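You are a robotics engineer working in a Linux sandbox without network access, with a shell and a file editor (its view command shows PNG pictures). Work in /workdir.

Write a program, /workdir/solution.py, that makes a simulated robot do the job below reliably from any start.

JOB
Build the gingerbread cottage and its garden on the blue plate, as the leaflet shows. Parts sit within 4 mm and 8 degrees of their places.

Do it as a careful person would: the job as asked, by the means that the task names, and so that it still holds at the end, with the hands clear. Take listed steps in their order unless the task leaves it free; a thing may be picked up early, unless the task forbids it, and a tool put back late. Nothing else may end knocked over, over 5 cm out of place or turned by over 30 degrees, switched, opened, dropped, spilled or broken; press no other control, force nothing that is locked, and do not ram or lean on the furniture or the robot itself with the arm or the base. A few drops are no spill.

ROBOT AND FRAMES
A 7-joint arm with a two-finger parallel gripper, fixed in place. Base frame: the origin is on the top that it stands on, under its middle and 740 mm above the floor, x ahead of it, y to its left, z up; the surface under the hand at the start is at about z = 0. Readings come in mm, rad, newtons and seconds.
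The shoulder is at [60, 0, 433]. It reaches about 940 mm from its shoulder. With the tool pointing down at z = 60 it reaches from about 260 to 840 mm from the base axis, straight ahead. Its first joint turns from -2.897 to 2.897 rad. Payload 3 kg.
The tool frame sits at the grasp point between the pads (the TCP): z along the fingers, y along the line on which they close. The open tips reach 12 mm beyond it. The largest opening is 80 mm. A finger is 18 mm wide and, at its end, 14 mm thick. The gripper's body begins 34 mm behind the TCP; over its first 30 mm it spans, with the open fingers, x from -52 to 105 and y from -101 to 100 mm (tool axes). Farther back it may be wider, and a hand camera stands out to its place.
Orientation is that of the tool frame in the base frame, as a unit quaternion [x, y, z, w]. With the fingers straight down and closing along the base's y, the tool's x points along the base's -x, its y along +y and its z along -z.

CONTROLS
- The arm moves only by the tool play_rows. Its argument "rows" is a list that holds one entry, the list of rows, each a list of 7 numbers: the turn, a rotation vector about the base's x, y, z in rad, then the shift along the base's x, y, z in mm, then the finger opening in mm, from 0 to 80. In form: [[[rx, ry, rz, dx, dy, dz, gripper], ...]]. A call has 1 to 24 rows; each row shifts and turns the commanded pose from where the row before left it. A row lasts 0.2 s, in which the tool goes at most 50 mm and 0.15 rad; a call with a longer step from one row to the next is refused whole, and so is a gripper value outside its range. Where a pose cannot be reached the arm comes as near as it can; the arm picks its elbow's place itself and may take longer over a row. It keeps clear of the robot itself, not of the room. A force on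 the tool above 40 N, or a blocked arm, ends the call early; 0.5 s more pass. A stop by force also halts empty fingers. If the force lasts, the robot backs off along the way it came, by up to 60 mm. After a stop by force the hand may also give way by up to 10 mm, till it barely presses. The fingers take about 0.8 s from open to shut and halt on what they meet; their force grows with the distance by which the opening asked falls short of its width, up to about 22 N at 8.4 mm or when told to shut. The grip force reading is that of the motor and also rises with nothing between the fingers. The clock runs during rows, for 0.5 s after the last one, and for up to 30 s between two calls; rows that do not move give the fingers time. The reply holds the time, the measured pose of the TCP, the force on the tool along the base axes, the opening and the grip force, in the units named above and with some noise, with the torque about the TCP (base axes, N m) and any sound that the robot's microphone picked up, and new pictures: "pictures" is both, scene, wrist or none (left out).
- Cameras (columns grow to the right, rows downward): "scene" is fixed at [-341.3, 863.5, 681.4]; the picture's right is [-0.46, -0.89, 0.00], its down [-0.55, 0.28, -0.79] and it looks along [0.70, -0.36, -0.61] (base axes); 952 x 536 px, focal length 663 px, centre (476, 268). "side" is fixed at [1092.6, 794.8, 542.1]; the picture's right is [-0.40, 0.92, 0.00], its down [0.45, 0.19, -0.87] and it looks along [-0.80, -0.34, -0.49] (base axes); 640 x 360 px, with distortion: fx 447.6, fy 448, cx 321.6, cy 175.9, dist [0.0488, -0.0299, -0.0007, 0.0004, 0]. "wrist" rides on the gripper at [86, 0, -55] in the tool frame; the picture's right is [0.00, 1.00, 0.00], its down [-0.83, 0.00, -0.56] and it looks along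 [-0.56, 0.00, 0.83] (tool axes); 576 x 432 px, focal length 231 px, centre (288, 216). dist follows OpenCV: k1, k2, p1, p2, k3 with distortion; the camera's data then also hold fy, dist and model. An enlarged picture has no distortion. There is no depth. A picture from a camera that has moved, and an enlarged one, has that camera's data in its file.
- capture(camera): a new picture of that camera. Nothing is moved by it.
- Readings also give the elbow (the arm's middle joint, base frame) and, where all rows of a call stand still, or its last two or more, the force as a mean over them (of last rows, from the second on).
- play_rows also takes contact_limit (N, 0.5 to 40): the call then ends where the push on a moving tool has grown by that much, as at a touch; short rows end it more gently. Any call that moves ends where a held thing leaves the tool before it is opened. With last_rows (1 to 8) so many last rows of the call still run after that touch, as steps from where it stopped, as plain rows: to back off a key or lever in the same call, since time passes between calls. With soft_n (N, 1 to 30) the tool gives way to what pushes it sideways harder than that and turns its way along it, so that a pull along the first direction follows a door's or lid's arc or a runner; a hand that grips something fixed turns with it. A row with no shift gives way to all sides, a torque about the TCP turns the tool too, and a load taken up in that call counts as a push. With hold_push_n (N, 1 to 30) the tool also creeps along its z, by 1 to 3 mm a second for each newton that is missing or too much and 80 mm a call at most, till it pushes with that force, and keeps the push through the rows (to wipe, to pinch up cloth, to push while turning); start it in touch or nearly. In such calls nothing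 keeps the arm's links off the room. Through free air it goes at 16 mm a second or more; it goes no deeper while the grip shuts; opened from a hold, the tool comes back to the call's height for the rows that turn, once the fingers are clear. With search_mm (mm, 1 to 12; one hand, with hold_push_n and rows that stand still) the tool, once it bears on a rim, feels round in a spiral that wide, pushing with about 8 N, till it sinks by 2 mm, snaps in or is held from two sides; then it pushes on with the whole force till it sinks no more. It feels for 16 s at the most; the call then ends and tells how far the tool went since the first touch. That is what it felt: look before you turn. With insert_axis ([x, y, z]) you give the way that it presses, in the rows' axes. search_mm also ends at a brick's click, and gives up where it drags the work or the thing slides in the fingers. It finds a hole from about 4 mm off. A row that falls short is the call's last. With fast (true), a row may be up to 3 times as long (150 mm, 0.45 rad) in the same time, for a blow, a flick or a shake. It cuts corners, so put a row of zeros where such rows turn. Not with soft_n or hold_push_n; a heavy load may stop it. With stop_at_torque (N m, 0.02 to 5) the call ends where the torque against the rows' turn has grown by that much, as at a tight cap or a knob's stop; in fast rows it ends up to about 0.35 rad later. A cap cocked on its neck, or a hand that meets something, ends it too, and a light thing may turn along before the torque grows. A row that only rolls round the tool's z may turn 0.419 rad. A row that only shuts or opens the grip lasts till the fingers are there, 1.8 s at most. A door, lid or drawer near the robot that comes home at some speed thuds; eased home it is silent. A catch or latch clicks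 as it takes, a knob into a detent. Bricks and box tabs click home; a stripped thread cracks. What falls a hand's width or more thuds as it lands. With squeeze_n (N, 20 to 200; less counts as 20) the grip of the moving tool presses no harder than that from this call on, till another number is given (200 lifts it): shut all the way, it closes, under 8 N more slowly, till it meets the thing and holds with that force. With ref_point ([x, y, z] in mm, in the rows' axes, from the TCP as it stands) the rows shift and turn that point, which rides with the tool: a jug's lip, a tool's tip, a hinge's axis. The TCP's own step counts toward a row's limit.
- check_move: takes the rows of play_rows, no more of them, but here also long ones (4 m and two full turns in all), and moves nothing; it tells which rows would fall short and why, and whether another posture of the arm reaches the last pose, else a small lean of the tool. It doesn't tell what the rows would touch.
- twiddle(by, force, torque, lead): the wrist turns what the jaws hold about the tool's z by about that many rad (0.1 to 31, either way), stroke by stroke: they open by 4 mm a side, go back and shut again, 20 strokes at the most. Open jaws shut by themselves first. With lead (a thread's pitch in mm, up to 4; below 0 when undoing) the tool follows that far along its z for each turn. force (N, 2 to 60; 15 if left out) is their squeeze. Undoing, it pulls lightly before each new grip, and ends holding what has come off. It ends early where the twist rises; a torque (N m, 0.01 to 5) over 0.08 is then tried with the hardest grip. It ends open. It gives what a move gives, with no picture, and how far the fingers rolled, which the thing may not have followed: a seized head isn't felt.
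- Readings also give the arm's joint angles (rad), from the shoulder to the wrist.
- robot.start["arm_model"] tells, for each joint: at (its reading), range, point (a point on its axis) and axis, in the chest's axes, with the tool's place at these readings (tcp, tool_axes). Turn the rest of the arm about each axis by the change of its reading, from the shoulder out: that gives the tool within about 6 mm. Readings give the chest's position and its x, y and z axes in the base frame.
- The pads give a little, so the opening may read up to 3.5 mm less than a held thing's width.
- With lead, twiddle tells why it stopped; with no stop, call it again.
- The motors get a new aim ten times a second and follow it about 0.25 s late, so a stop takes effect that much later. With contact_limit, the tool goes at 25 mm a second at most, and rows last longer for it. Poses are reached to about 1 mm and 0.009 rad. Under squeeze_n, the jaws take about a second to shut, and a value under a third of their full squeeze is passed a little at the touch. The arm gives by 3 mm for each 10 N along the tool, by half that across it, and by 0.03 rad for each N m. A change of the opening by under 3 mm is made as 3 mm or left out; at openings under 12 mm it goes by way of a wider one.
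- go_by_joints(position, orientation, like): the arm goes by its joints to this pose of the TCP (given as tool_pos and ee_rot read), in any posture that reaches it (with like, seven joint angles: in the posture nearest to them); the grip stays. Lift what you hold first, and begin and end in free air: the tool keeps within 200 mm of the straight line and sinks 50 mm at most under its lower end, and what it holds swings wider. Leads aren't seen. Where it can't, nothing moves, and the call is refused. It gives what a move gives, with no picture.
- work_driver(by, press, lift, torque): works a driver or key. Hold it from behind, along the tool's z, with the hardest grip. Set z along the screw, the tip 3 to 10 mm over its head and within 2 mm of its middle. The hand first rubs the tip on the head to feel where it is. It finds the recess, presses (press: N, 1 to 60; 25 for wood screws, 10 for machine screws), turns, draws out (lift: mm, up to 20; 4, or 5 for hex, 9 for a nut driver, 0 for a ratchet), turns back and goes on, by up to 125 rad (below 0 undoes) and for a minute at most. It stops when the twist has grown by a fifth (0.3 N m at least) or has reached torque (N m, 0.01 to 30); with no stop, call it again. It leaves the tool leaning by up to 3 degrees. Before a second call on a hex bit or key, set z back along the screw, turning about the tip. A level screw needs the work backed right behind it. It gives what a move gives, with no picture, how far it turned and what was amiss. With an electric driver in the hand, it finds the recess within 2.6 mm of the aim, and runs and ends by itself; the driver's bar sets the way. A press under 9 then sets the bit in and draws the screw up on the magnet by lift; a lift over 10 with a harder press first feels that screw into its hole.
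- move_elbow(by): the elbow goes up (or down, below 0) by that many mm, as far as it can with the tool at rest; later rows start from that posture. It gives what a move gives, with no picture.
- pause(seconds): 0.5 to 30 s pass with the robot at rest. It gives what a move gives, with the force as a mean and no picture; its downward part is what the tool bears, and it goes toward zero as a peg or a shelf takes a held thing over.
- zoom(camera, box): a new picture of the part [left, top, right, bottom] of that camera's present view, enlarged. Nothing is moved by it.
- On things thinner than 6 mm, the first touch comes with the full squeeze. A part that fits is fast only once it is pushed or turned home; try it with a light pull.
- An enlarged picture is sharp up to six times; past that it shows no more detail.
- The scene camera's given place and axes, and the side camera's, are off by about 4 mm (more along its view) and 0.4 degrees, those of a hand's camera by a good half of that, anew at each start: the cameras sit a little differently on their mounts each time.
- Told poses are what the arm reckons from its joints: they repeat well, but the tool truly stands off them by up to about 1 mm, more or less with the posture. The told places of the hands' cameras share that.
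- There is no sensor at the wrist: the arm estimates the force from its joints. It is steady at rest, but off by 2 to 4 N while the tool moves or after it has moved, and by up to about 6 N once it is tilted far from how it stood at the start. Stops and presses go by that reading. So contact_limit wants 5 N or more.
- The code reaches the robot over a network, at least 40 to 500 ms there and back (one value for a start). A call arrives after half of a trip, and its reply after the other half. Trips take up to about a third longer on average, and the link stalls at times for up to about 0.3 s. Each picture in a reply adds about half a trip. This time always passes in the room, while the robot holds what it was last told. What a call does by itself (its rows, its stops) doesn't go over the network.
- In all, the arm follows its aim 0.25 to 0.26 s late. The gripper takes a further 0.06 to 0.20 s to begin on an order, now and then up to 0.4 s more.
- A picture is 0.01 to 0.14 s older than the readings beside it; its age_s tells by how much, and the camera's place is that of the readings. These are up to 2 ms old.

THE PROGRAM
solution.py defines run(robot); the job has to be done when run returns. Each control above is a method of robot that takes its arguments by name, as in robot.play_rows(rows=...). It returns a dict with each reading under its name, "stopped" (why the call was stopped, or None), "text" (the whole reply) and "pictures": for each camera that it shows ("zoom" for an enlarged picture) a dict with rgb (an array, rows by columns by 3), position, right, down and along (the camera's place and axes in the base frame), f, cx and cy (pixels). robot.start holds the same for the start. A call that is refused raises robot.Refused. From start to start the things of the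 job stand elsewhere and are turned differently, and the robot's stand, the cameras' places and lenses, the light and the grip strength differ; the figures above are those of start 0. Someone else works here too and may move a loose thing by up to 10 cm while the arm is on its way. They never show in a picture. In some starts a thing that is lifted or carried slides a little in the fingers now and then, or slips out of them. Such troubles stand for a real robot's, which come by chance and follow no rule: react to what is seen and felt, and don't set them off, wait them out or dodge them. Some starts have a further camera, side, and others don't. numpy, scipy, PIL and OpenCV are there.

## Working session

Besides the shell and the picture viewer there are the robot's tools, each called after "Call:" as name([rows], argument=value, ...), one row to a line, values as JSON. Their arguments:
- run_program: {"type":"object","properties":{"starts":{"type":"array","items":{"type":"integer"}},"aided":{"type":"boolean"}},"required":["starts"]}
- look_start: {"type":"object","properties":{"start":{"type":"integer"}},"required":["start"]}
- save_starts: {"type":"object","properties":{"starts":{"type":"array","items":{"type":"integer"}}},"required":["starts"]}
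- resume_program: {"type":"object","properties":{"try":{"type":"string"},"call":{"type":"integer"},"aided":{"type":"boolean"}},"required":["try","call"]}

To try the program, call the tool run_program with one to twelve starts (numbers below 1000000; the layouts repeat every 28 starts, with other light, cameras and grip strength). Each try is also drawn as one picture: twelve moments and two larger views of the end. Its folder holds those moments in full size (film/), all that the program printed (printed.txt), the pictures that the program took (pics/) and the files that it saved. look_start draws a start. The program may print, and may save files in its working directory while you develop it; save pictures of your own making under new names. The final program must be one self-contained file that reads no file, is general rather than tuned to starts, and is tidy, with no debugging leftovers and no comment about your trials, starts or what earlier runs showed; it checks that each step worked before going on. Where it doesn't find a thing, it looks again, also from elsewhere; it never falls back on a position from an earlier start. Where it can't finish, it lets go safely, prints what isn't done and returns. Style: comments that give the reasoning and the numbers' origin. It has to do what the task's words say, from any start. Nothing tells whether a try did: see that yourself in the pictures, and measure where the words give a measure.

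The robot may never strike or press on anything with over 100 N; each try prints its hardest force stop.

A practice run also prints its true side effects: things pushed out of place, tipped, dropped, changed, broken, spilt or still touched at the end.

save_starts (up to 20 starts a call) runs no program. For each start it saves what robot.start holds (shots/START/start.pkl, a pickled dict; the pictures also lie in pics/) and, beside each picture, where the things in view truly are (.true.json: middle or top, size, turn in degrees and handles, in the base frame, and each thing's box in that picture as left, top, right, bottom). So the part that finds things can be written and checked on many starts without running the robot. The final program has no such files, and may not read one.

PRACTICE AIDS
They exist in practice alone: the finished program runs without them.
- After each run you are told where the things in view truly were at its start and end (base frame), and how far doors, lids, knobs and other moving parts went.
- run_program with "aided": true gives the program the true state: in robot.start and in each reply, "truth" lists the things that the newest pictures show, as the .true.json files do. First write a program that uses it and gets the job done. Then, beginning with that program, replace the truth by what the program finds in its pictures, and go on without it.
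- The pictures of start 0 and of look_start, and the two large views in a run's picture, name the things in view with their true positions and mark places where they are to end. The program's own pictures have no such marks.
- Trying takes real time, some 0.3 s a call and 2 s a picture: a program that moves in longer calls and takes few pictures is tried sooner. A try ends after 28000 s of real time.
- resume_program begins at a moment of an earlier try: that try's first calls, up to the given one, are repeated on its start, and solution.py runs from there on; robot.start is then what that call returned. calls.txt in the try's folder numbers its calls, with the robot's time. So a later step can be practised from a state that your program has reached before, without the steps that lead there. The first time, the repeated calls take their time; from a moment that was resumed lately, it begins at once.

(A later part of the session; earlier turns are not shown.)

```bash
cd /workdir; cat src/p1*.py src/p2*.py
```

```text
"""Build the gingerbread cottage and its garden on the blue plate.

The kit's parts are known as solid models. They are found by colour, measured by fitting the
models' edges to pictures, and carried in the leaflet's order. Each part is measured again
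before the grasp, in the fingers, and in its place. Units are mm, degrees, N and s.
"""
import collections
import contextlib
import functools
import itertools
from typing import NamedTuple

import cv2
import numpy as np
from numpy.linalg import inv, norm
from scipy.ndimage import maximum_filter1d
from scipy.spatial import ConvexHull, KDTree
from scipy.spatial.transform import Rotation


# ---------------------------------------------------------------------------------------------
# Poses are 4 x 4 matrices.

def frame(rotation=np.eye(3), place=(0, 0, 0)):
    """One pose, or an array of them for an array of rotations."""
    pose = np.tile(np.eye(4), (*rotation.shape[:-2], 1, 1))
    pose[..., :3, :3], pose[..., :3, 3] = rotation, place
    return pose


def shift(x, y, z):
    return frame(place=(x, y, z))


def turn(axis, degrees):
    return frame(Rotation.from_euler(axis, degrees, degrees=True).as_matrix())


def apply(pose, points):
    return np.asarray(points, float) @ pose[:3, :3].T + pose[:3, 3]


def twist(pose):
    """A pose as six numbers: the shift, then the rotation vector in degrees."""
    return np.r_[pose[:3, 3], Rotation.from_matrix(pose[:3, :3]).as_rotvec(degrees=True)]


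def untwist(six):
    return frame(Rotation.from_rotvec(six[..., 3:], degrees=True).as_matrix(), six[..., :3])


def at_height(pose, z):
    return shift(0, 0, z - pose[2, 3]) @ pose


def heading(vector):
    return np.degrees(np.arctan2(vector[1], vector[0]))


def wrap(degrees):
    return (degrees + 180) % 360 - 180


def unit(vectors):
    return vectors / np.maximum(norm(vectors, axis=-1, keepdims=True), 1e-9)


# ---------------------------------------------------------------------------------------------
# Shapes are unions of convex solids, each given by its colour and its corner points.

def box(x, y, z):
    return np.array(list(itertools.product(x, y, z)), float)


def slab(outline, y=(-4, 4)):
    """A prism over an outline in x and z. All the biscuits are 8 thick."""
    return np.array([(x, side, z) for x, z in outline for side in y], float)


def lathe(profile, x=0, y=0, sides=20):
    """A round solid about an upright axis, from (radius, height) pairs."""
    angles = np.arange(sides) * 2 * np.pi / sides
    return np.array([(x + r * np.cos(a), y + r * np.sin(a), z)
                     for r, z in profile for a in angles])


def both_sides(outline):
    return [outline, [(-x, z) for x, z in outline]]


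class Shape:
    """Holds a model's bounding planes, points along its edges and points on its skin."""

    def __init__(self, solids, spacing=2.0, bevel=0.0):
        self.colours = [colour for colour, _ in solids]
        self.solids = [points for _, points in solids]
        self.corners = np.vstack(self.solids)
        self.middle = (self.corners.min(0) + self.corners.max(0)) / 2
        self.radius = norm(self.corners - self.middle, axis=1).max()
        hulls = [ConvexHull(points) for points in self.solids]
        faces = [np.unique(hull.equations.round(4), axis=0) for hull in hulls]
        self.planes = np.vstack(faces)
        self.starts = np.cumsum([0] + [len(f) for f in faces[:-1]])
        edges = self._outside(np.vstack([self._edges(k, hull, spacing)
                                         for k, hull in enumerate(hulls)]))
        self.edge, self.tangent = edges[:, 1:4], edges[:, 4:7]
        self.face_a, self.face_b = edges[:, 7:10], edges[:, 10:13]
        self.edge_colour = np.array(self.colours)[edges[:, 0].astype(int)]
        self.bevel = (bevel * ((self.face_a * self.face_b).sum(1) < 0.3)
                      * (self.edge_colour != "window"))
        self.line = np.unique(edges[:, 0] + 1j * edges[:, 13], return_inverse=True)[1]
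        self.direction = (np.abs(self.tangent) > 0.5) @ (1, 2, 4)  # alike for like directions
        skin = self._outside(np.vstack([self._skin(k, hull, spacing)
                                        for k, hull in enumerate(hulls)]))
        self.skin, self.normal = skin[:, 1:4], skin[:, 4:7]
        self.skin_colour = np.array(self.colours)[skin[:, 0].astype(int)]

    @staticmethod
    def _edges(index, hull, spacing):
        rows = []
        normals = hull.equations[:, :3]
        for i, corner in itertools.product(range(len(normals)), range(3)):
            j = hull.neighbors[i, corner]
            if j > i and normals[i] @ normals[j] < 0.9999:
                a, b = hull.points[np.delete(hull.simplices[i], corner)]
                count = max(1, int(norm(b - a) / spacing))
                rows += [[index, *(a + (b - a) * (k + 0.5) / count), *unit(b - a),
                          *normals[i], *normals[j], len(rows)] for k in range(count)]
        return np.array(rows)

    @staticmethod
    def _skin(index, hull, spacing):
        random = np.random.default_rng(index)
        triangles = hull.points[hull.simplices]
        sides = triangles[:, 1:] - triangles[:, :1]
        area = norm(np.cross(sides[:, 0], sides[:, 1]), axis=1) / 2
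        count = int(area.sum() / (2 * spacing ** 2)) + 1
        chosen = random.choice(len(area), count, p=area / area.sum())
        points = (random.dirichlet((1, 1, 1), count)[:, :, None] * triangles[chosen]).sum(1)
        return np.c_[np.full(count, index), points, hull.equations[chosen, :3]]

    def _outside(self, rows):
        """Drops the points that lie on a seam or inside another solid of this shape."""
        depth = self.distances(rows[:, 1:4])
        depth[np.arange(len(rows)), rows[:, 0].astype(int)] = 1
        return rows[depth.min(1) > 0.05]

    def distances(self, points):
        """From each point to each solid: negative inside, and never too large outside."""
        heights = points @ self.planes[:, :3].T + self.planes[:, 3]
        return np.maximum.reduceat(heights, self.starts, axis=1)

    def lines(self, eye):
        """How surely each edge point shows a line to this eye: 1 on a rim, 0.4 on a crease."""
        to_eye = unit(eye - self.edge)
        a, b = (self.face_a * to_eye).sum(1), (self.face_b * to_eye).sum(1)
        # Faces that meet at under 45 degrees show no line, and faces seen edge-on a double one.
        crease = ((self.face_a * self.face_b).sum(1) < 0.7) & (np.minimum(a, b) > 0.15)
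        return np.where(a * b < 0, 1.0, 0.4 * crease)

    def bevelled(self, eye):
        """The edge points, moved to where the bevels make the edges appear to this eye."""
        a, b = (((face * (eye - self.edge)).sum(1) ** 2)[:, None]
                for face in (self.face_a, self.face_b))
        return self.edge - self.bevel[:, None] * (a * self.face_a + b * self.face_b) / (a + b + 1e-9)

    def hides(self, points, eye, margin=-0.1):
        """Which points are behind this shape, grown by margin, as seen from eye."""
        hidden = np.zeros(len(points), bool)
        rays = unit(eye - points)
        near = norm(np.cross(self.middle - points, rays), axis=1) < self.radius + margin + 1
        if near.any():
            planes = self.planes.astype(np.float32)
            heights = points[near].astype(np.float32) @ planes[:, :3].T + (planes[:, 3] - margin)
            slopes = rays[near].astype(np.float32) @ planes[:, :3].T + 1e-9
            crossing = -heights / slopes
            enter = np.maximum.reduceat(np.where(slopes < 0, crossing, 0), self.starts, axis=1)
            leave = np.minimum.reduceat(np.where(slopes > 0, crossing, 1e9), self.starts, axis=1)
            before_eye = enter < norm(eye - points[near], axis=1)[:, None]
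            hidden[near] = ((leave > enter + 0.2) & (leave > 0.8) & before_eye).any(1)
        return hidden


# ---------------------------------------------------------------------------------------------
# The kit, as measured in enlarged pictures. A part's origin is the middle of its foot. The
# plate's origin is the middle of its top, with x to the right and y to the back in the leaflet.

PLATE_HALF, PLATE_THICKNESS, RACK_THICKNESS = (133.8, 112.1), 8, 5
GABLE_Y = (59, -27)                   # back and front slot
WALL_X, HOUSE_Y = 44, 16
DOOR_AT, CHIMNEY_AT, PEG_AT = (0, -41), (30, 92), (98, -40)
TREES_AT = ((100, 50), (-100, 40))
POSTS_AT = ((-75, -93), (-30, -93), (30, -93), (75, -93))
EAVE = (60.5, 65)                     # x and z of the corner between a gable's slope and its stop
ROOF_LEAN = 50                        # of a laid roof panel, from upright
NOTCH_Z, RIDGE_HEIGHT, RIDGE_PEG_PITCH, STEM_HEIGHT = 96, 20, 36, 22
TALLEST = 134                         # the gumdrops on the ridge


def rails(x, y, across, half_gap, half_length):
    """Two rails, 12 high, with a lead-in on the sides that face each other."""
    profile = [(half_gap + out, z) for out, z in [(0, 0), (4.8, 0), (4.8, 12), (2, 12), (0, 9)]]
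    axes = [0, 1, 2] if across == "x" else [1, 0, 2]
    return [slab(outline, (-half_length, half_length))[:, axes] + (x, y, 0)
            for outline in both_sides(profile)]


def plate_solids():
    icing = [lathe([(11.2, 0), (11.2, 12)], *at) for at in POSTS_AT]
    for y in GABLE_Y:
        icing += rails(0, y, "y", 4.8, 31.8) + rails(0, y, "x", 52.8, 9.5)
    for x in (-WALL_X, WALL_X):
        icing += rails(x, HOUSE_Y, "x", 4.8, 28)
    for at, half_x, half_y in [(DOOR_AT, 15.8, 4.8), (CHIMNEY_AT, 10.8, 10.8),
                               (TREES_AT[0], 11.8, 4.8), (TREES_AT[1], 11.8, 4.8)]:
        icing += rails(*at, "y", half_y, half_x) + rails(*at, "x", half_x, half_y + 4.8)
    return ([("blue", box(*np.outer(PLATE_HALF, (-1, 1)), (-PLATE_THICKNESS, 0))),
             ("wood", lathe([(3, 0), (3, 30.5), (2, 32)], *PEG_AT, 12))]
            + [("orange", lathe([(8.1, 0), (8.1, 0.3)], 0, y)) for y in (-63, -82, -101)]
            + [("white", solid) for solid in icing])


def rack_solids():
    return ([("wood", box((-62, 62), (-90, 90), (0, RACK_THICKNESS)))]
            + [("wood", rail + (0, 0, RACK_THICKNESS))
               for y in (-75, -25, 25, 75) for rail in rails(0, y, "y", 4.8, 50)])


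def window(x, z, half_width, half_height):
    return "window", box((x - half_width, x + half_width), (-4.7, 4.7),
                         (z - half_height, z + half_height))


def gable_solids():
    outlines = [[(-52, 0), (52, 0), (52, 47), (-52, 47)],
                [(-52, 47), (52, 47), (52, 72.2), (23.7, 96), (-23.7, 96), (-52, 72.2)]]
    for outline in ([(7, 96), (23.7, 96), (9.4, 108), (8.4, 108), (7, 105)],
                    [(52, 47), (66.2, 60.9), EAVE, (52, 72.2)],
                    [EAVE, (66.2, 60.9), (72, 66.6), (66.1, 71.6)]):
        outlines += both_sides(outline)
    return ([("ginger", slab(outline)) for outline in outlines]
            + [window(0, 71.5, 9.6, 9.1), window(-29, 33.4, 7.6, 7.1), window(29, 33.4, 7.6, 7.1)])


def tree_solids():
    tiers = [(11, 0, 11, 18), (24, 18, 10, 41), (18, 41, 6.5, 61), (12, 61, 0.6, 80)]
    return [("green", slab([(-a, low), (a, low), (b, high), (-b, high)]))
            for a, low, b, high in tiers]


def door_solids():
    arch = [(15 * np.cos(a), 36 + 15 * np.sin(a)) for a in np.linspace(0, np.pi, 11)]
    return [("red", slab([(-15, 0), (15, 0)] + arch))]


def ridge_solids():
    return ([("pink", box((-49, 49), (-6, 6), (0, RIDGE_HEIGHT)))]
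            + [("white", box((49 * s, 58 * s), (-9, 9), (0, RIDGE_HEIGHT))) for s in (-1, 1)]
            + [("wood", lathe([(2.4, RIDGE_HEIGHT), (2.4, 28), (1.5, 29)], k * RIDGE_PEG_PITCH, 0, 8))
               for k in (-1, 0, 1)])


def post_solids():
    """The red bands stand a little proud, so that their borders count as edges."""
    bands = [0, 3.5, 7.4, 12.9, 16.8, 22.4, 26.3, 31.8, 35.7, 40]
    return [(("white", "red")[k % 2], lathe([(5.7 + k % 2 / 10, z) for z in (low, high)], sides=16))
            for k, (low, high) in enumerate(zip(bands, bands[1:]))]


PLATE, RACK = Shape(plate_solids(), 3.0), Shape(rack_solids(), 3.0)
SHAPES = {
    "plate": PLATE,
    "rack": RACK,
    "gable": Shape(gable_solids(), bevel=0.8),
    "wall": Shape([("ginger", box((-38.3, 38.3), (-4, 4), (0, 66.2))),
                   window(-17, 37.5, 9.8, 9), window(17, 37.5, 9.8, 9)], bevel=1.0),
    "roof panel": Shape([("brown", box((-60.2, 60.2), (-4, 4), (0, 58)))], bevel=0.8),
    "ridge": Shape(ridge_solids(), 1.5, bevel=0.6),
    "gumdrop": Shape([("orange", lathe([(9, 0), (9, 9), (8, 15), (4, 18)]))], 1.0),
    "chimney": Shape([("fudge", box((-10, 10), (-10, 10), (0, 119))),
                      ("white", box((-11.8, 11.8), (-11.8, 11.8), (119, 126)))], bevel=1.2),
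    "door": Shape(door_solids(), 1.5, bevel=0.7),
    "tree": Shape(tree_solids(), 1.5, bevel=0.5),
    "post": Shape(post_solids(), 1.0),
    "stem": Shape([("cream", lathe([(10, 0), (10, STEM_HEIGHT)]))], 1.0),
    "cap": Shape([("red", lathe([(18, 0), (18, 10), (14.5, 17), (6.5, 21)], sides=24))], 1.5),
}

# The hand in the tool frame, measured in side views. A finger is given with its pad's face
# at y = 0. The pads have a V-groove along z and one along x, which cross 3 beyond the TCP.
PAD_OUTLINE = [(-9, -6), (9, -6), (9, 8), (5, 12), (-5, 12), (-9, 8)]
FINGER = Shape([("black", slab(PAD_OUTLINE, (0, 9.5))), ("white", slab(PAD_OUTLINE, (9.5, 14.3))),
                ("white", np.vstack([box((-9, 9), (8, 15.5), [-6]), box((-9, 9), (17, 26), [-22])])),
                ("white", box((-10.5, 10.5), (12, 26), (-37, -22)))], 1.0)
HAND = Shape([("white", box((-20, 20), (-102, 102), (-115, -35))),            # body
              ("black", box((-53, -30), (-17, 17), (-82, -37))),              # box behind it
              ("black", slab([(79, -66), (97, -43), (108, -62), (91, -86)], (-14, 14))),  # camera
              ("black", slab([(28, -85), (28, -101), (86, -80), (80, -66)], (-6, 6))),    # its arm
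              ("white", lathe([(48, -260), (48, -100)], sides=12))], 5.0)     # wrist
# The upper arm or the forearm, from its first joint, with room for its bends.
LIMB = Shape([("white", lathe([(50, -70), (95, -30), (95, 390), (50, 440)], sides=8))], 30.0)
WRIST = Shape([("white", lathe([(50, -105), (115, -55), (115, 55), (50, 105)], sides=8))], 30.0)
# The room that is left to the leaflet on its easel behind the mat, in the plate's frame.
LEAFLET = Shape([("white", apply(shift(-190, 220, -16) @ turn("z", 101),
                                 slab([(-5, 0), (180, 0), (180, 290), (120, 290)], (-215, 215))))],
                8.0)
# The slab that the robot is bolted to and the pole on it, in the base frame.
STAND = Shape([("black", box((-205, 150), (-135, 215), (70, 100))),
               ("black", lathe([(25, 100), (25, 400)], -160, 165, 8))], 8.0)


# ---------------------------------------------------------------------------------------------
# Measuring: uncertain poses are adjusted till the models' edges lie on the pictures' edges.

class Pose:
    """An uncertain pose: a guess and its spread along and about its own axes (0 = fixed)."""

    def __init__(self, guess, spread=(0,) * 6):
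        self.value, self.guess = guess.copy(), guess.copy()
        self.spread = np.array(spread, float)

    def loosen(self, *spread):
        """Takes the present value as the guess for the next measurement."""
        self.guess, self.spread = self.value.copy(), np.array(spread, float)
        return self


def product(chain):
    pose = np.eye(4)
    for link in chain:
        pose = pose @ link.value
    return pose


class Body:
    """A shape at the end of a chain of poses that begins at the robot's base."""

    def __init__(self, shape, *chain):
        self.shape, self.chain = shape, list(chain)

    @property
    def pose(self):
        return product(self.chain)

    def hides(self, points, eye, margin=-0.1):
        back = inv(self.pose)
        return self.shape.hides(apply(back, points), apply(back, eye), margin)


class Part(Body):
    def __init__(self, kind, *chain):
        super().__init__(SHAPES[kind], *chain)
        self.kind = kind


class View:
    """A picture, its camera's chain of poses, and the hand as it stood at that moment."""

    def __init__(self, picture, camera, tool, opening, limbs=()):
        self.rgb = cv2.GaussianBlur(picture["rgb"].astype(np.float32), (0, 0), 0.8)
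        self.f, self.centre = picture["f"], np.array([picture["cx"], picture["cy"]])
        self.size = np.array(self.rgb.shape[1::-1])
        self.slack = Pose(np.eye(4))  # lets this one picture shift against the others
        self.camera, self.tool = [*camera, self.slack], tool
        self.fingers = [Body(FINGER, tool, Pose(turn("z", a) @ shift(0, opening / 2, 0)))
                        for a in (0, 180)]
        self.hand = self.fingers + [Body(HAND, tool), *limbs] * (tool not in camera)

    @property
    def eye(self):
        return product(self.camera)[:3, 3]

    def project(self, points):
        local = apply(inv(product(self.camera)), points)
        depth = np.maximum(local[..., 2], 1)
        return local[..., :2] / depth[..., None] * self.f + self.centre, depth

    def shows(self, points, blockers):
        """Which points are in the picture and behind neither the hand nor a blocker."""
        pixels, depth = self.project(points)
        shown = (depth > 20) & (pixels > 4).all(1) & (pixels < self.size - 4).all(1)
        for body, margin in [(b, -0.1) for b in blockers] + [(b, 0.0) for b in self.hand]:
            shown[shown] = ~body.hides(points[shown], self.eye, margin)
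        return shown

    def sample(self, pixels, image=None):
        """The image at an array of pixel places with two leading axes."""
        pixels = (pixels - 0.5).astype(np.float32)
        return cv2.remap(self.rgb if image is None else image, pixels[..., 0], pixels[..., 1],
                         cv2.INTER_LINEAR, borderMode=cv2.BORDER_REPLICATE)


class Outline:
    """The edges of one body that one view shows, with the picture's contrast across them."""

    STEP = 0.5  # px between the contrast's samples

    def __init__(self, view, body, blockers):
        shape, pose = body.shape, body.pose
        eye = apply(inv(pose), view.eye)
        trust = shape.lines(eye)
        chosen = np.flatnonzero(trust)
        chosen = chosen[view.shows(apply(pose, shape.edge[chosen]), {body, *blockers})]
        self.view, self.body, self.chosen, self.trust = view, body, chosen, trust[chosen]
        self.local = shape.bevelled(eye)[chosen]

    def look(self, reach):
        """Samples the contrast up to reach mm to either side of where the edges now fall."""
        view, pose = self.view, self.body.pose
        self.points = apply(pose, self.local)
        pixels, depth = view.project(self.points)
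        ahead = self.points + 0.1 * self.body.shape.tangent[self.chosen] @ pose[:3, :3].T
        along = unit(view.project(ahead)[0] - pixels)
        across = along[:, ::-1] * (-1, 1)
        self.scale = view.f / np.median(depth)
        self.reach = max(reach * self.scale, 2.0)
        count = int(self.reach / self.STEP) + 2
        offsets = np.arange(-count - 2, count + 3) * self.STEP
        line = pixels[:, None] + offsets[:, None] * across[:, None]
        strip = sum(view.sample(line + k * along[:, None]) for k in (-2, 0, 2)) / 3
        # Dividing by the brightness's root lets edges in the shade count like lit ones.
        self.contrast = (norm(strip[:, 4:] - strip[:, :-4], axis=2)
                         / np.sqrt(strip[:, 2:-2].max(2) / 128 + 0.15))
        self.offsets = offsets[2:-2]
        sideways = (across * (pixels - view.centre)).sum(1) / view.f
        self.gradient = (np.c_[across, -sideways] * (view.f / depth)[:, None]
                         @ product(view.camera)[:3, :3].T)

    def slopes(self, link):
        """How many px each edge point moves across its edge for each of the link's six axes."""
        total = np.zeros((len(self.points), 6))
        for chain, sign in ((self.body.chain, 1), (self.view.camera, -1)):
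            if link in chain:
                pose = product(chain[:chain.index(link) + 1])
                gradient = self.gradient @ pose[:3, :3]
                lever = np.cross(apply(inv(pose), self.points), gradient) * np.pi / 180
                total += sign * np.c_[gradient, lever]
        return total

    def swell(self):
        """How many px each edge point moves across its edge if the body grows by 1 mm."""
        shape = self.body.shape
        outward = unit(shape.face_a + shape.face_b)[self.chosen] @ self.body.pose[:3, :3].T
        return (self.gradient * outward).sum(1)

    def peaks(self):
        """The offset in px of the likeliest edge near each point, and its contrast."""
        left, middle, right = self.contrast[:, :-2], self.contrast[:, 1:-1], self.contrast[:, 2:]
        offsets = self.offsets[1:-1]
        merit = (np.minimum(middle, 50) * (middle >= left) * (middle > right)
                 * np.exp(-(offsets / self.reach) ** 2))
        best = (np.arange(len(merit)), merit.argmax(1))
        bend = np.minimum(left[best] - 2 * middle[best] + right[best], -1e-6)
        fine = np.clip((left[best] - right[best]) / (2 * bend), -1, 1) * self.STEP
        return offsets[best[1]] + fine, middle[best] * (merit[best] > 0)


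def outlines(sights, blockers):
    found = [Outline(view, body, blockers) for view, body in sights]
    return [outline for outline in found if len(outline.chosen) >= 5]


def hunt(sights, link, reach, blockers=()):
    """Moves one link to where most edges match, out of many trials within twice its spread."""
    lines = outlines(sights, blockers)
    if not lines:
        return
    random = np.random.default_rng(0)
    for line in lines:
        line.look(reach)
    slopes = [line.slopes(link) for line in lines]
    seeds = np.zeros((1, 6))
    for size in (2.0, 0.5, 0.15):
        trials = np.vstack([seeds, seeds[random.integers(len(seeds), size=2500)]
                            + random.uniform(-size, size, (2500, 6)) * link.spread])
        score = np.zeros(len(trials))
        for line, slope in zip(lines, slopes):
            some = slice(None, None, len(slope) // 250 + 1)
            merit = (line.contrast / (line.contrast + 20))[some].astype(np.float32)
            blur = max(1.0, size * reach * line.scale / line.STEP / 30)
            merit = cv2.GaussianBlur(merit, (2 * int(3 * blur) + 1, 1), blur)
            merit = (merit - merit.mean(1, keepdims=True)) * line.trust[some, None]
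            column = np.rint((trials @ slope[some].T - line.offsets[0]) / line.STEP).astype(int)
            column = np.clip(column, 0, len(line.offsets) - 1)
            score += merit[np.arange(len(merit)), column].sum(1) * some.step
        seeds = trials[np.argsort(-score)[:12]]
    link.value = link.value @ untwist(seeds[0])


def adjust(sights, links, reaches=(2.5, 2, 1.5, 1.2, 1, 1), blockers=()):
    """Least squares over the links, with edges sought within each reach (mm) in turn.

    Sights are (view, body) pairs. Returns the share of the edges that were found in place,
    and leaves each link's remaining uncertainty in its attribute doubt.
    """
    spread = np.concatenate([link.spread for link in links])
    free = spread > 0
    lines, stiffness = [], np.diag(spread[free] ** -2)
    for number, reach in enumerate(reaches):
        if number % 3 == 0:
            lines = outlines(sights, blockers)
        drift = np.concatenate([twist(inv(link.guess) @ link.value) for link in links])
        stiffness = np.diag(spread[free] ** -2)
        pull = -stiffness @ drift[free]
        for line in lines:
            line.look(reach)
            offset, contrast = line.peaks()
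            # A point is good to 0.2 mm and 0.7 px, and all the points of an edge share an error
            # of 0.3 mm. So a long edge does not outweigh a short one.
            weight = (line.trust * np.clip((contrast - 6) / 20, 0, 1)
                      / (1 + (offset / (0.4 * line.reach)) ** 2) ** 2
                      / (0.5 + (0.2 * line.scale) ** 2))
            edge = line.body.shape.line[line.chosen]
            weight /= 1 + np.bincount(edge, weight)[edge] * (0.3 * line.scale) ** 2
            slopes = np.hstack([line.slopes(link) for link in links])[:, free]
            # Shading makes a thing look 0.3 mm stouter or leaner all round. That is solved for
            # and left out, or it would be taken for a change of distance.
            swell = line.swell()
            shared = slopes.T @ (weight * swell)
            share = shared / (weight @ swell ** 2 + 0.3 ** -2)
            stiffness += slopes.T @ (slopes * weight[:, None]) - np.outer(share, shared)
            pull += slopes.T @ (weight * offset) - share * (weight @ (swell * offset))
        step = np.zeros(len(spread))
        step[free] = np.linalg.solve(stiffness, pull)
        for link, six in zip(links, step.reshape(-1, 6)):
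            link.value = link.value @ untwist(six)
    doubt = np.zeros(len(spread))
    doubt[free] = np.sqrt(np.diag(inv(stiffness)))
    for link, six in zip(links, doubt.reshape(-1, 6)):
        link.doubt = six
    return support(lines)


def tally(lines):
    """For all the edge points: a weight, and from 0 to 1 how closely a clear edge lies there.

    Long edges match however far a part has slid along them, so the short ones count more.
    """
    weights, hits = [np.zeros(0)], [np.zeros(0)]
    for line in lines:
        line.look(1.5)
        offset, contrast = line.peaks()
        direction, trust = line.body.shape.direction[line.chosen], np.sqrt(line.trust)
        weights.append(trust / np.sqrt(np.bincount(direction, trust)[direction] + 2))
        hits.append(np.exp(-offset ** 2 / (1 + (0.45 * line.scale) ** 2)) * np.clip(contrast / 8 - 0.5, 0, 1))
    return np.concatenate(weights), np.concatenate(hits)


def support(lines):
    """The share of the edges that are found in place, or nan if too few of them show."""
    weights, hits = tally(lines)
    return weights @ (hits > 0.2) / weights.sum() if weights.sum() > 4 else np.nan
```

```bash
cd /workdir; cat src/p3*.py; cat src/p5*.py
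```

```text
# ---------------------------------------------------------------------------------------------
# The arm and its cameras.

DOWN = frame(np.diag([-1.0, 1.0, -1.0]))  # fingers down, closing along the base's y
# The wrist camera in the tool frame as built; how it sits today is calibrated at the start.
MOUNT = frame(turn("y", -34.19)[:3, :3] @ turn("z", 90)[:3, :3], (85.7, 0, -55.4))
# From the arm's model: the wrist joint lies 207 behind the TCP and 88 beside the tool's axis,
# and can be 200 to 719 from the shoulder. The last joint turns 164 degrees off its middle.
WRIST_BACK, WRIST_ASIDE, FULL_FOLD, FULL_STRETCH, FULL_ROLL = 207, 88, 200, 719, 164
UPPER_ARM, FOREARM = 327, 393


def yaw_and_lean(pose):
    """Splits the tool's orientation into a yaw and, in the yawed axes, a lean off the vertical."""
    axis = np.cross((0, 0, -1), pose[:3, 2])
    lean = unit(axis) * np.degrees(np.arccos(np.clip(-pose[2, 2], -1, 1)))
    yaw = heading(Rotation.from_rotvec(-lean, degrees=True).apply(pose[:3, 1])) - 90
    return yaw, apply(turn("z", -yaw), lean)


def sweep(start, end, parts, laps=0):
    """Poses at these parts of a straight line. An upright load stays upright on the way."""
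    (yaw_a, lean_a), (yaw_b, lean_b) = yaw_and_lean(start), yaw_and_lean(end)
    spin = wrap(yaw_b - yaw_a) + 360 * laps
    return [shift(*(start[:3, 3] + (end[:3, 3] - start[:3, 3]) * part))
            @ turn("z", yaw_a + spin * part)
            @ untwist(np.r_[0, 0, 0, lean_a + (lean_b - lean_a) * part]) @ DOWN for part in parts]


def row(start, end, opening):
    spin = Rotation.from_matrix(end[:3, :3] @ start[:3, :3].T).as_rotvec()
    return [float(v) for v in (*spin, *(end[:3, 3] - start[:3, 3]), opening)]


def camera_pose(picture):
    axes = np.array([picture["right"], picture["down"], picture["along"]]).T
    return frame(Rotation.from_matrix(axes).as_matrix(), picture["position"])


def viewpoint(target, yaw, height, slant=0.3, lean=0):
    """The tool pose that has the camera this high over target, set back by slant times that."""
    pose = turn("z", yaw) @ DOWN @ turn("y", lean)
    camera = target + height * (np.array([0, 0, 1]) + slant * apply(turn("z", yaw), (-1, 0, 0)))
    pose[:3, 3] = camera - pose[:3, :3] @ MOUNT[:3, 3]
    return pose


def pointing(start, end):
    """A pose at start with its z toward end."""
    return frame(Rotation.align_vectors([end - start], [(0, 0, 1)])[0].as_matrix(), start)


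class Arm:
    def __init__(self, robot):
        self.robot, self.heard_crash = robot, False
        self.note(robot.start)
        self.opening = 80.0
        self.aim = None  # the commanded pose, while the arm stands well short of it
        self.lenses = robot.start["pictures"]
        self.shoulder = np.add(robot.start["chest position"], robot.start["arm_model"]["point"][1])
        # Spreads are the task's figures for how far the cameras sit off their told places.
        self.mount = Pose(MOUNT, (2, 2, 3, 0.3, 0.3, 0.3))
        self.scene = Pose(camera_pose(self.lenses["scene"]), (4, 4, 8, 0.4, 0.4, 0.4))
        # The wrist camera's told place has a constant offset in the base frame.
        told = camera_pose(self.lenses["wrist"]) @ inv(MOUNT)
        self.told_offset = told[:3, 3] - self.pose[:3, 3]

    def note(self, reply):
        self.pose = frame(Rotation.from_quat(reply["ee_rot"]).as_matrix(), reply["tool_pos"])
        self.width, self.force = reply["width"], reply["grasp_force"]
        self.elbow, self.angles = np.array(reply["elbow"]), np.array(reply["joint angles"])
        self.stopped = reply["stopped"]
        self.heard_crash |= "crash" in reply["text"]

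    def bearing(self, point):
        return heading(point - self.shoulder)

    def posture(self, pose):
        """The wrist's distance from the shoulder and the last joint's angle off its middle."""
        x, z = pose[:3, 0], pose[:3, 2]
        line = pose[:3, 3] - WRIST_BACK * z - self.shoulder
        aside = line - (line @ z) * z
        roll = np.degrees(np.arctan2(np.cross(aside, x) @ z, -aside @ x))
        return np.hypot(line @ z, norm(aside) - WRIST_ASIDE), wrap(roll - 45)

    def wrist(self, pose, elbow):
        """The wrist joint's place: beside the tool's axis, on the elbow's side."""
        flange, z = apply(pose, (0, 0, -WRIST_BACK)), pose[:3, 2]
        return flange + WRIST_ASIDE * unit(np.cross(np.cross(z, elbow - flange), z))

    def high_elbow(self, pose):
        """The elbow's place when it is up."""
        line = self.wrist(pose, self.shoulder) - self.shoulder
        along = (line @ line + UPPER_ARM ** 2 - FOREARM ** 2) / (2 * norm(line))
        up = unit(np.cross(np.cross(line, (0, 0, 1)), line))
        return self.shoulder + along * unit(line) + np.sqrt(max(UPPER_ARM ** 2 - along ** 2, 0)) * up

    def bend(self, pose):
        """The sine of the wrist's bend; it counts less where the tool is flatter than the forearm.

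        Near 0 the wrist is singular, and the arm gets by only with its elbow low.
        """
        elbow = self.high_elbow(pose)
        forearm = unit(self.wrist(pose, elbow) - elbow)
        side = unit(np.cross(forearm, (0, 0, 1)))
        up = pose[:3, 2] @ np.cross(side, forearm)
        return np.hypot(pose[:3, 2] @ side, min(up, 0)) - max(up, 0)

    def limbs(self):
        """The arm as it stands, which may be in the scene camera's way."""
        wrist, flange = self.wrist(self.pose, self.elbow), apply(self.pose, (0, 0, -WRIST_BACK))
        return [Body(LIMB, Pose(pointing(self.shoulder, self.elbow))),
                Body(LIMB, Pose(pointing(self.elbow, wrist))),
                Body(WRIST, Pose(pointing((wrist + flange) / 2, flange)))]

    def raise_elbow(self):
        """The elbow can drift low, where the forearm nears the table and the joints' ends."""
        sag = self.high_elbow(self.pose)[2] - self.elbow[2]
        if sag > 50:
            self.note(self.robot.move_elbow(by=float(sag - 20)))

    def untwine(self, pose):
        """Goes by the joints to an upright pose, with the arm's two twisting joints at zero."""
        like = np.array(self.robot.start["joint angles"])
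        like[[0, 2, 4, 6]] = np.radians(self.bearing(pose[:3, 3])), 0, 0, -np.pi / 4
        self.note(self.robot.go_by_joints(
            position=pose[:3, 3].tolist(), like=like.tolist(),
            orientation=Rotation.from_matrix(pose[:3, :3]).as_quat().tolist()))
        self.aim = None

    def path(self, start, end, speed, pace=0.13):
        """Poses up to speed mm and pace rad apart, turning the way that the last joint allows."""
        (yaw_a, lean_a), (yaw_b, lean_b) = yaw_and_lean(start), yaw_and_lean(end)
        if norm(lean_b - lean_a) > 52 and abs(wrap(yaw_b - yaw_a)) > 20:
            # The hand turns while it is upright, or it might come in line with the forearm.
            stops = [start, shift(*start[:3, 3]) @ turn("z", yaw_a) @ DOWN,
                     shift(*end[:3, 3]) @ turn("z", yaw_b) @ DOWN, end]
            return sum((self.path(a, b, speed, pace) for a, b in zip(stops, stops[1:])), [])
        fine = np.linspace(0, 1, 17)
        rolls = np.array([self.posture(pose)[1] for pose in sweep(start, end, fine)])
        laps = 0
        if norm(twist(inv(start) @ end)[3:]) > 45:
            laps = round((rolls[-1] - rolls[0] - wrap(np.diff(rolls)).sum()) / 360)
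        poses = sweep(start, end, fine, laps)
        angle = 16 * max(norm(row(a, b, 0)[:3]) for a, b in zip(poses, poses[1:]))
        count = int(max(norm(end[:3, 3] - start[:3, 3]) / speed, angle / pace)) + 1
        steps = np.arange(1.0, count + 1)
        if count > 1 and 10 < speed <= 50:  # ease in and out
            steps = np.r_[1 / 3, steps[:-1], count - 1 / 3, count]
        return sweep(start, end, steps / count, laps)

    def rows(self, waypoints, speed, pace=0.13):
        poses = [self.pose if self.aim is None else self.aim]
        for end in waypoints:
            poses += self.path(poses[-1], end, speed, pace)
        return [row(a, b, self.opening) for a, b in zip(poses, poses[1:])]

    def play(self, rows, **options):
        """Returns why the rows were stopped, or None."""
        self.note(self.robot.play_rows(rows=[rows], **options))
        return self.stopped

    def reaches(self, *waypoints):
        """Asks the robot whether it could go through the waypoints."""
        rows = self.rows(waypoints, 400, 1.0)[:24]
        try:
            return "would fall short" not in self.robot.check_move(rows=[rows])["text"]
        except self.robot.Refused:  # the way is too long or turns too much
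            return False

    def away(self, pose):
        """The way to a pose, with mm and degrees counted alike."""
        return norm(twist(inv(pose) @ self.pose))

    def move(self, *waypoints, speed=45, **options):
        """Goes through the poses at up to speed mm a row. Returns why it stopped, or None."""
        rows, self.aim = self.rows(waypoints, speed), None
        for first in range(0, len(rows), 24):
            if self.play(rows[first:first + 24], **options):
                return self.stopped
        if self.away(waypoints[-1]) > 3:  # it may only be late
            self.play([[0.0] * 6 + [self.opening]] * 5)
        if self.away(waypoints[-1]) > 3 and not self.stopped:
            self.aim = waypoints[-1]
        return self.stopped

    def grip(self, opening, squeeze=200):
        self.opening = float(min(opening, 80))
        self.play([[0.0] * 6 + [self.opening]] * 2, squeeze_n=squeeze)

    def pinch(self, width, least):
        """Closes with a force from about least to 5 N, under the 7 N that dent soft food.

        The force is about 3 N for each mm that the jaws aim inside the part. It jumps to 20 N
        if they aim 1.5 mm inside it, or are asked for 1 mm. They move by whole mm, and by 3 at
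        least. So they first stop beside the part, and a slight further order makes them take
        that least step. Under 10 mm their aim moves twice as far, so that they land on places
        2 mm apart, which shift with each landing there. They land beside a biscuit till one of
        these places lies about 1 mm inside it; the order is varied, or they may stop shifting.
        """
        for attempt in range(48):
            self.grip(width + 6)
            if width < 10:
                ready = 0.85 - attempt / 200 < (width - 2 * self.width) % 2 < 1.7
                self.grip(width - 0.3 if ready else (9, 8.7, 9.2)[attempt // 7 % 3])
            else:
                aim = width - 0.3 * (attempt // 16)
                self.grip(aim + 2.2 + 0.25 * (attempt % 3))
                if self.width > aim + 1.6:
                    self.grip(max(self.width - 2.1, aim - 0.4))
            if self.force > max(1.0, least * (1 - attempt / 48)):
                return

    def look(self, camera, points=None, margin=8):
        """A view that is enlarged on the points as far as they allow, or the whole picture."""
        lens, tool = self.lenses[camera], Pose(self.pose)
        chain = [tool, self.mount] if camera == "wrist" else [self.scene]
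        size = np.array(lens["rgb"].shape[1::-1])
        low, high = np.zeros(2), size
        if points is not None:
            pixels, depth = View(lens, chain, tool, self.width).project(points)
            pad = margin * lens["f"] / np.median(depth)
            low, high = np.clip([pixels.min(0) - pad, pixels.max(0) + pad], 0, size)
        half = size / 2 * np.clip(((high - low) / size).max(), 1 / 6, 1)
        middle = np.clip((low + high) / 2, half, size - half)
        corners = [int(v) for v in np.rint(np.r_[middle - half, middle + half])]
        picture = self.robot.zoom(camera=camera, box=corners)["pictures"]["zoom"]
        if camera == "wrist":
            # The camera's data are finer and fresher than the last reading of the tool's pose.
            self.pose = shift(*-self.told_offset) @ camera_pose(picture) @ inv(MOUNT)
            tool.value = tool.guess = self.pose
        return View(picture, chain, tool, self.width, self.limbs())


# ---------------------------------------------------------------------------------------------
# The leaflet's steps.

class Step:
    """A part's seat on its base, and ways there. A way ends with the entry and the release."""

    def __init__(self, kind, seat, ways, base="plate"):
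        self.kind, self.seat, self.ways, self.base = kind, seat, ways, base


def lowered(kind, seat, depth=12, drop=0, base="plate"):
    """Straight down, from 5 over a slot or peg of this depth. The part may drop the last bit."""
    ways = [[shift(0, 0, z) @ seat for z in (depth + 5, end)] for end in sorted({0, drop})]
    return Step(kind, seat, ways, base)


def wall_step(x):
    # A wall has 0.7 to spare at each gable. Turned by 25 degrees it has 2.6, so it goes turned
    # past the gables' slopes, which are 79 high there, and is squared up between them.
    seat = shift(x, HOUSE_Y, 0) @ turn("z", 90)
    stages = ((90, 25), (55, 25), (50, 0), (17, 0), (0, 0))
    return Step("wall", seat, [[shift(0, 0, z) @ seat @ turn("z", yaw) for z, yaw in stages]])


def roof_step(yaw):
    # With a panel held by its faces, the hand would hit the house at the roof's full lean. So
    # the panel is set into the eaves' stops 15 degrees steeper, which puts its inner corner
    # 8 sin 15 = 2.1 up the slope, and the opening fingers lay it down.
    slope = (shift(0, HOUSE_Y, 0) @ turn("z", yaw) @ shift(0, -EAVE[0], EAVE[1])
             @ turn("x", -ROOF_LEAN))
    releases = [slope @ shift(0, 0, up) @ turn("x", steeper) @ shift(0, -4, 0)
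                for up, steeper in ((1.5, 0), (2.1, 15))]
    return Step("roof panel", slope @ shift(0, -4, 0),
                [[shift(0, 0, 15) @ release, release] for release in releases])


def door_step():
    # The roof and the ridge hang over the door's slot, so the door comes in from the front.
    seat = shift(*DOOR_AT, 0)
    return Step("door", seat, [[shift(0, y, z) @ seat for y, z in ((-35, 20), (0, 17), (0, 0))]])


STEPS = ([lowered("gable", shift(0, y, 0)) for y in GABLE_Y]
         + [wall_step(x) for x in (-WALL_X, WALL_X)]
         + [roof_step(yaw) for yaw in (-90, 90)]
         + [lowered("ridge", shift(0, HOUSE_Y, NOTCH_Z) @ turn("z", 90))]
         + [lowered("gumdrop", shift(k * RIDGE_PEG_PITCH, 0, RIDGE_HEIGHT), 9, base="ridge")
            for k in (1, 0, -1)]
         + [lowered("chimney", shift(*CHIMNEY_AT, 0)), door_step()]
         + [lowered("tree", shift(*at, 0)) for at in TREES_AT]
         + [lowered("post", shift(*at, 0), drop=4) for at in POSTS_AT]
         + [lowered("stem", shift(*PEG_AT, 0), 32, drop=15),
            lowered("cap", shift(*PEG_AT, STEM_HEIGHT), 10)])


def spins(kind):
    """The turns that leave a part looking the same."""
    return [turn("z", yaw) for yaw in range(0, 360, PERIODS[kind] or 10)]


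def flips(kind):
    """No turn, and the turn end over end for a part whose ends are alike."""
    over = shift(*2 * SHAPES[kind].middle) @ turn("x", 180)
    return [np.eye(4)] + [over] * (kind in ("roof panel", "post", "stem"))


def misfit(kind, pose):
    """How far a part at this pose is from one at the origin, in mm and in degrees."""
    middle, period = SHAPES[kind].middle, PERIODS[kind]
    tilt = np.degrees(np.arccos(np.clip(pose[2, 2], -1, 1)))
    yaw = (heading(pose[:, 0]) + period / 2) % period - period / 2 if period else 0
    return norm(apply(pose, middle) - middle), np.hypot(tilt, yaw)


# ---------------------------------------------------------------------------------------------
# The ways to hold the parts.

class Grip(NamedTuple):
    width: float
    opening: float    # with which the fingers go down beside the part
    pose: np.ndarray  # of the tool in the part's frame
    cost: float
    swing: float = 0  # by which the part then turns in the pads
    drag: float = 0   # the share of the way by which its far edge then comes under the hand

    def swung(self, share=1):
        """The tool's pose in the part's frame after this share of the swing."""
        return self.pose @ shift(0, 0, 3) @ turn("y", self.swing * share) @ shift(0, 0, -3)


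def grips(width, pads, leans, yaws=(0,), cost=0.0, spare=14):
    """Grips from above a frame that has the pads' middle, where their grooves cross, as origin.

    The fingers close along its yawed y and lean about that; a positive lean raises the camera.
    """
    return [Grip(width, min(width + spare, 80),
                 pads @ turn("z", yaw) @ DOWN @ turn("y", lean) @ shift(0, 0, -3),
                 cost + abs(lean) / 40) for yaw in yaws for lean in leans]


def lying(width, *places, thickness=8, slant=0, cost=3):
    """Grips at places (x, z) on a part that lies on its face; they close along its slanted x.

    The finger tips stay 1.5 over the ground. The hand leans as far as it can down there, so
    that it can keep off the ground when the part stands, or as little as a tight spot asks.
    The later places are farther off the part's middle.
    """
    choice = []
    for (number, (x, z)), lean in itertools.product(enumerate(places), (-28, -22, -11, 0, 12, 24, 36)):
        tip = apply(turn("y", lean), FINGER.solids[0] - (0, 0, 3))[:, 2].max()
        pads = shift(x, min(0, thickness / 2 - tip - 1.5), z) @ turn("y", slant) @ turn("x", 90)
        choice += grips(width, pads, [lean], (90, 270), cost + number, 8)
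    return choice


def by_stop(side):
    """A lying gable is too wide for the jaws except at an eave's stop, by which it will hang."""
    choice = lying(8, (side * 69.3, 70), slant=side * 40) + lying(
        8, (side * 69.3, 70), slant=side * 40, thickness=14, cost=2)
    middles = [apply(inv(grip.pose), SHAPES["gable"].middle) for grip in choice]
    return [grip._replace(swing=heading((z - 3, x)), drag=drag, cost=grip.cost + 4 * drag)
            for grip, (x, _, z) in zip(choice, middles) for drag in (0, 0.5, 1)]


def clear(kind, choice):
    """Those of the grips in which the hand's body stays 6 off the part."""
    return [grip for grip in choice
            if HAND.distances(apply(inv(grip.pose), SHAPES[kind].skin)).min() > 6]


# The first grips of each kind take it as deep as the hand has room, so that it may slide a bit.
GRIPS = {kind: clear(kind, choice) for kind, choice in {
    "gable": (grips(8, shift(0, 0, 78), (0, 20, -20))
              + grips(8, shift(31, 0, 72), [36], cost=2)
              + grips(8, shift(31, 0, 72), [-36], [180], cost=2)
              + by_stop(1) + by_stop(-1)),
    "wall": (grips(8, shift(0, 0, 52), [-10]) + grips(8, shift(0, 0, 59), (0, -20, 20), cost=1)
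             + grips(8, shift(27, 0, 55), [45], cost=2)
             + grips(8, shift(27, 0, 55), [-45], [180], cost=2)
             + lying(65.8, (0, 33), (25, 33), (-25, 33), slant=90)),
    "roof panel": (grips(8, shift(0, 0, 46), (0, 20, -20))
                   + grips(8, shift(0, 0, 52), (0, 20, -20), cost=1)
                   + lying(58, (0, 29), (30, 29), slant=90)),
    "ridge": (grips(12, shift(0, 0, 23), [0]) + grips(12, shift(0, 0, 13), (-24, 24, 30), cost=3)
              + lying(20, (18, 10), (-18, 10), (52, 10), (-52, 10), thickness=18, slant=90)),
    "gumdrop": (grips(17.1, shift(0, 0, 11), [0]) + lying(17.1, (0, 8), thickness=18)
                + lying(18, (0, 9), thickness=18, slant=90, cost=5)),
    "chimney": (grips(19.45, shift(0, 0, 103), (0, 20, -20))
                + lying(19.45, (0, 70), (0, 90), (0, 40), thickness=22)),
    "door": (grips(30, shift(0, 3.5, 37), (46, 50, 55), [90]) + lying(30, (0, 37), (0, 10))
             + lying(51, (0, 25.5), slant=90, cost=5)),
    "tree": (grips(8.2, shift(0, 0, 59), (0, -20, 20)) + lying(36, (0, 43)) + lying(24, (0, 63))
             + lying(48, (0, 20), cost=5) + lying(22, (0, 7), cost=5)),
    "post": (grips(12, shift(0, 0, 33), (-15, 45, -45))
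             + lying(12, (0, 35), (0, 20), thickness=12)
             + lying(40, (0, 20), thickness=12, slant=90, cost=5)),
    "stem": (grips(19.45, shift(0, 0, 12.5), (35, 45)) + lying(19.45, (0, 15), thickness=20)
             + lying(21.6, (0, 11), thickness=20, slant=90, cost=5)),
    "cap": grips(35.1, shift(0, 0, 12), (0, -15, 35, 45)) + lying(35.1, (0, 8), thickness=36),
}.items()}
HEAVY = ("gable", "wall", "roof panel", "chimney")  # by their faces, these creep in under 2.5 N
HOVER = 60    # this far back from a grasp, the wrist camera has the part in its middle
RETREAT = 45  # this far back, the fingers are clear of the deepest grip
HOME_HEIGHT = 260  # at this height the arm clears the finished house however the hand leans


def releases(kind, turned):
    """Poses in which a part is let go to rest, so turned, on the ground over the origin.

    A round part also falls upright from two thirds of the angle at which it tips over.
    """
    corners = SHAPES[kind].corners
    rest = frame(turned[:3, :3]) @ shift(*-SHAPES[kind].middle)
    rest = shift(0, 0, -apply(rest, corners)[:, 2].min()) @ rest
    if PERIODS[kind] or turned[2, 2] < 0.999:
        return [rest]
    radius, _, height = corners.max(0)
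    tilt = heading((height, 2 * radius)) * 2 / 3
    return [rest, shift(radius, 0, 0) @ turn("y", tilt) @ shift(-radius, 0, 0)]


def can_set(kind, turned, grip):
    """Whether the hand has room to set a part on the ground, so turned."""
    held, steep = grip.swung(), -0.8 if grip.swing else -0.35  # what hangs must stay so
    tools = (pose @ spin @ held for pose in releases(kind, turned) for spin in spins(kind))
    return any(tool[2, 2] < steep and apply(tool, HAND.corners)[:, 2].min() > 1 for tool in tools)


@functools.lru_cache(maxsize=None)
def stances(kind):
    """How a part is put on the mat if it cannot go to its seat in one move, best first.

    That is upright, on a side or an end, or lying. With each come the grips that lead on to a
    better one. A roof panel goes from lying straight to its seat.
    """
    sides = {"gable": [73.3], "wall": [90], "ridge": [90]}.get(kind, [])
    found = [(np.eye(4), GRIPS[kind][:1])]
    for turned in [turn("y", tilt) for tilt in sides] + [turn("x", 90)]:
        found.append((turned, [grip for grip in GRIPS[kind] if kind == "roof panel"
                               or any(can_set(kind, better, grip) for better, _ in found)]))
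    return found


def lifting(part, grip, tool):
    """The tool's way up. A part that swings is first stood up about its far edge."""
    way = [tool]
    if grip.swing:
        lever = apply(part.pose, part.shape.middle) - tool[:3, 3]
        out, corners = unit(lever * (1, 1, 0)), apply(part.pose, part.shape.corners)
        edge = shift(*corners[np.argmax(corners @ (out - (0, 0, 0.2)))])
        rise = np.r_[0, 0, 2, np.cross((0, 0, 1), out) * heading((-lever[2], lever @ out))]
        way = [edge @ untwist(rise * share) @ inv(edge) @ tool @ inv(grip.pose) @ grip.swung(share)
               for share in np.arange(1, 7) / 6]
        way = [shift(*(tool - pose)[:2, 3] * grip.drag, 0) @ pose for pose in way]
    return way[:-1] + [shift(0, 0, 20) @ way[-1]]


def slack(kind, grip):
    """The opening with which the fingers let a part go."""
    return min(80, grip.width + {"roof panel": 16, "ridge": 6, "chimney": 12}.get(kind, 8))


def detour(start, end):
    """A small cost for the turn between two tool poses: all else being equal, short is better."""
    return abs(wrap(heading(start[:, 1]) - heading(end[:, 1]))) / 300


class Room:
    """The things that the arm and its load have to keep clear of."""

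    def __init__(self, arm, bodies, floor):
        self.arm, self.floor, self.points = arm, floor, cloud(bodies)
        self.tree, self.relief = KDTree(self.points[::10]), Relief(bodies, floor, 16)

    def forearm_gap(self, tool, droop=0):
        """The forearm is taken as balls of radius 60. Toward the wrist it bends 70 to a side."""
        elbow = self.arm.high_elbow(tool) + droop
        wrist, flange = self.arm.wrist(tool, elbow), apply(tool, (0, 0, -WRIST_BACK))
        aside = 70 * unit(np.cross(wrist - flange, tool[:3, 2]))
        spine = np.vstack([flange, *(np.linspace(elbow, wrist + k * aside, 8) for k in (-1, 0, 1))])
        return min(self.tree.query(spine)[0].min(), spine[:, 2].min() - self.floor) - 60

    def gap(self, tool, opening):
        """The least gap between the arm and the things or the floor, counted up to 8."""
        tips = apply(tool, box((-5, 5), (-opening / 2 - 14, opening / 2 + 14), [12]))
        gap = min(8, self.forearm_gap(tool), apply(tool, HAND.corners)[:, 2].min() - self.floor,
                  tips[:, 2].min() - self.floor + 3)  # a tip may all but touch the mat
        if gap < 0:
            return gap
        local = apply(inv(tool), self.points[(np.abs(self.points - tool[:3, 3]) < 220).all(1)])
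        body = local[(local[:, 2] < -27) & (np.abs(local[:, :2]) < 116).all(1)]
        local[:, 1] = np.abs(local[:, 1]) - opening / 2
        finger = local[(np.abs(local - (0, 13, -12)) < (19, 21, 33)).all(1)]
        return min(HAND.distances(body).min(initial=gap), FINGER.distances(finger).min(initial=gap))

    def cost(self, tools, opening):
        """Rates tool poses: about 1 where a margin gets thin, and infinite where it is gone."""
        lean = np.degrees(np.arccos(np.clip(min(-tool[2, 2] for tool in tools), 0, 1)))
        if lean > 75:
            return np.inf
        postures = np.abs([self.arm.posture(tool) for tool in tools])
        fold, (stretch, roll) = postures[:, 0].min(), postures.max(0)
        if fold < FULL_FOLD or stretch > FULL_STRETCH - 1 or roll > FULL_ROLL - 8:
            return np.inf
        gap = 8
        for tool in tools:
            gap = min(gap, self.gap(tool, opening))
            if gap < -1:  # the measurements' own error
                return np.inf
        singular = np.exp((0.3 - self.arm.bend(tools[0])) / 0.15)
        return (((8 - gap) / 5) ** 4 + (lean / 42) ** 4 * (1 + singular)
                + np.exp((stretch - FULL_STRETCH + 20) / 20) + np.exp((FULL_FOLD + 40 - fold) / 25)
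                + np.exp((roll - FULL_ROLL + 25) / 12))

    def grasps(self, part, grip):
        """Pairs of a cost and a tool pose in the part's frame, for taking it with this grip."""
        rated = []
        for flip, spin in itertools.product(flips(part.kind), spins(part.kind)):
            tool = part.pose @ flip @ spin @ grip.pose
            if tool[2, 2] < -0.25:
                cost = self.cost([tool @ shift(0, 0, -back) for back in (0, 25, HOVER)], grip.opening)
                if cost < np.inf and grip.swing:
                    cost += self.cost(lifting(part, grip, tool)[::-1], grip.width) / 2
                rated += [(cost, flip @ spin @ grip.pose)] * bool(cost < np.inf)
        return rated

    def routes(self, step, base, grasp, opening):
        """Pairs of a cost and a way on the base, for a part that has the tool at this grasp."""
        rated = []
        for (number, way), spin in itertools.product(enumerate(step.ways), spins(step.kind)):
            route = [pose @ spin for pose in way]
            tools = [base @ pose @ grasp for pose in (*route[::-1], shift(0, 0, 30) @ route[0])]
            rated.append((self.cost(tools, opening) + number, route))
        return [pair for pair in rated if pair[0] < np.inf]

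    def over(self, tools, load):
        """The poses, raised till the arm and the load's points pass 30 over all that is near."""
        points = np.vstack([HAND.edge[::4], box((-9, 9), np.linspace(-55, 55, 8), [12]), load])
        needed = []
        for tool in tools:
            placed = apply(tool, points)
            height = tool[2, 3] + max(0, 30 + (self.relief.under(placed) - placed[:, 2]).max())
            while height < HOME_HEIGHT and self.forearm_gap(at_height(tool, height)) < 30:
                height += 10
            needed.append(height)
        # The way rises early, sinks late, and has no dips.
        needed = maximum_filter1d(needed, 3)
        heights = np.minimum(np.maximum.accumulate(needed), np.maximum.accumulate(needed[::-1])[::-1])
        return [at_height(tool, height) for tool, height in zip(tools, heights)]
```

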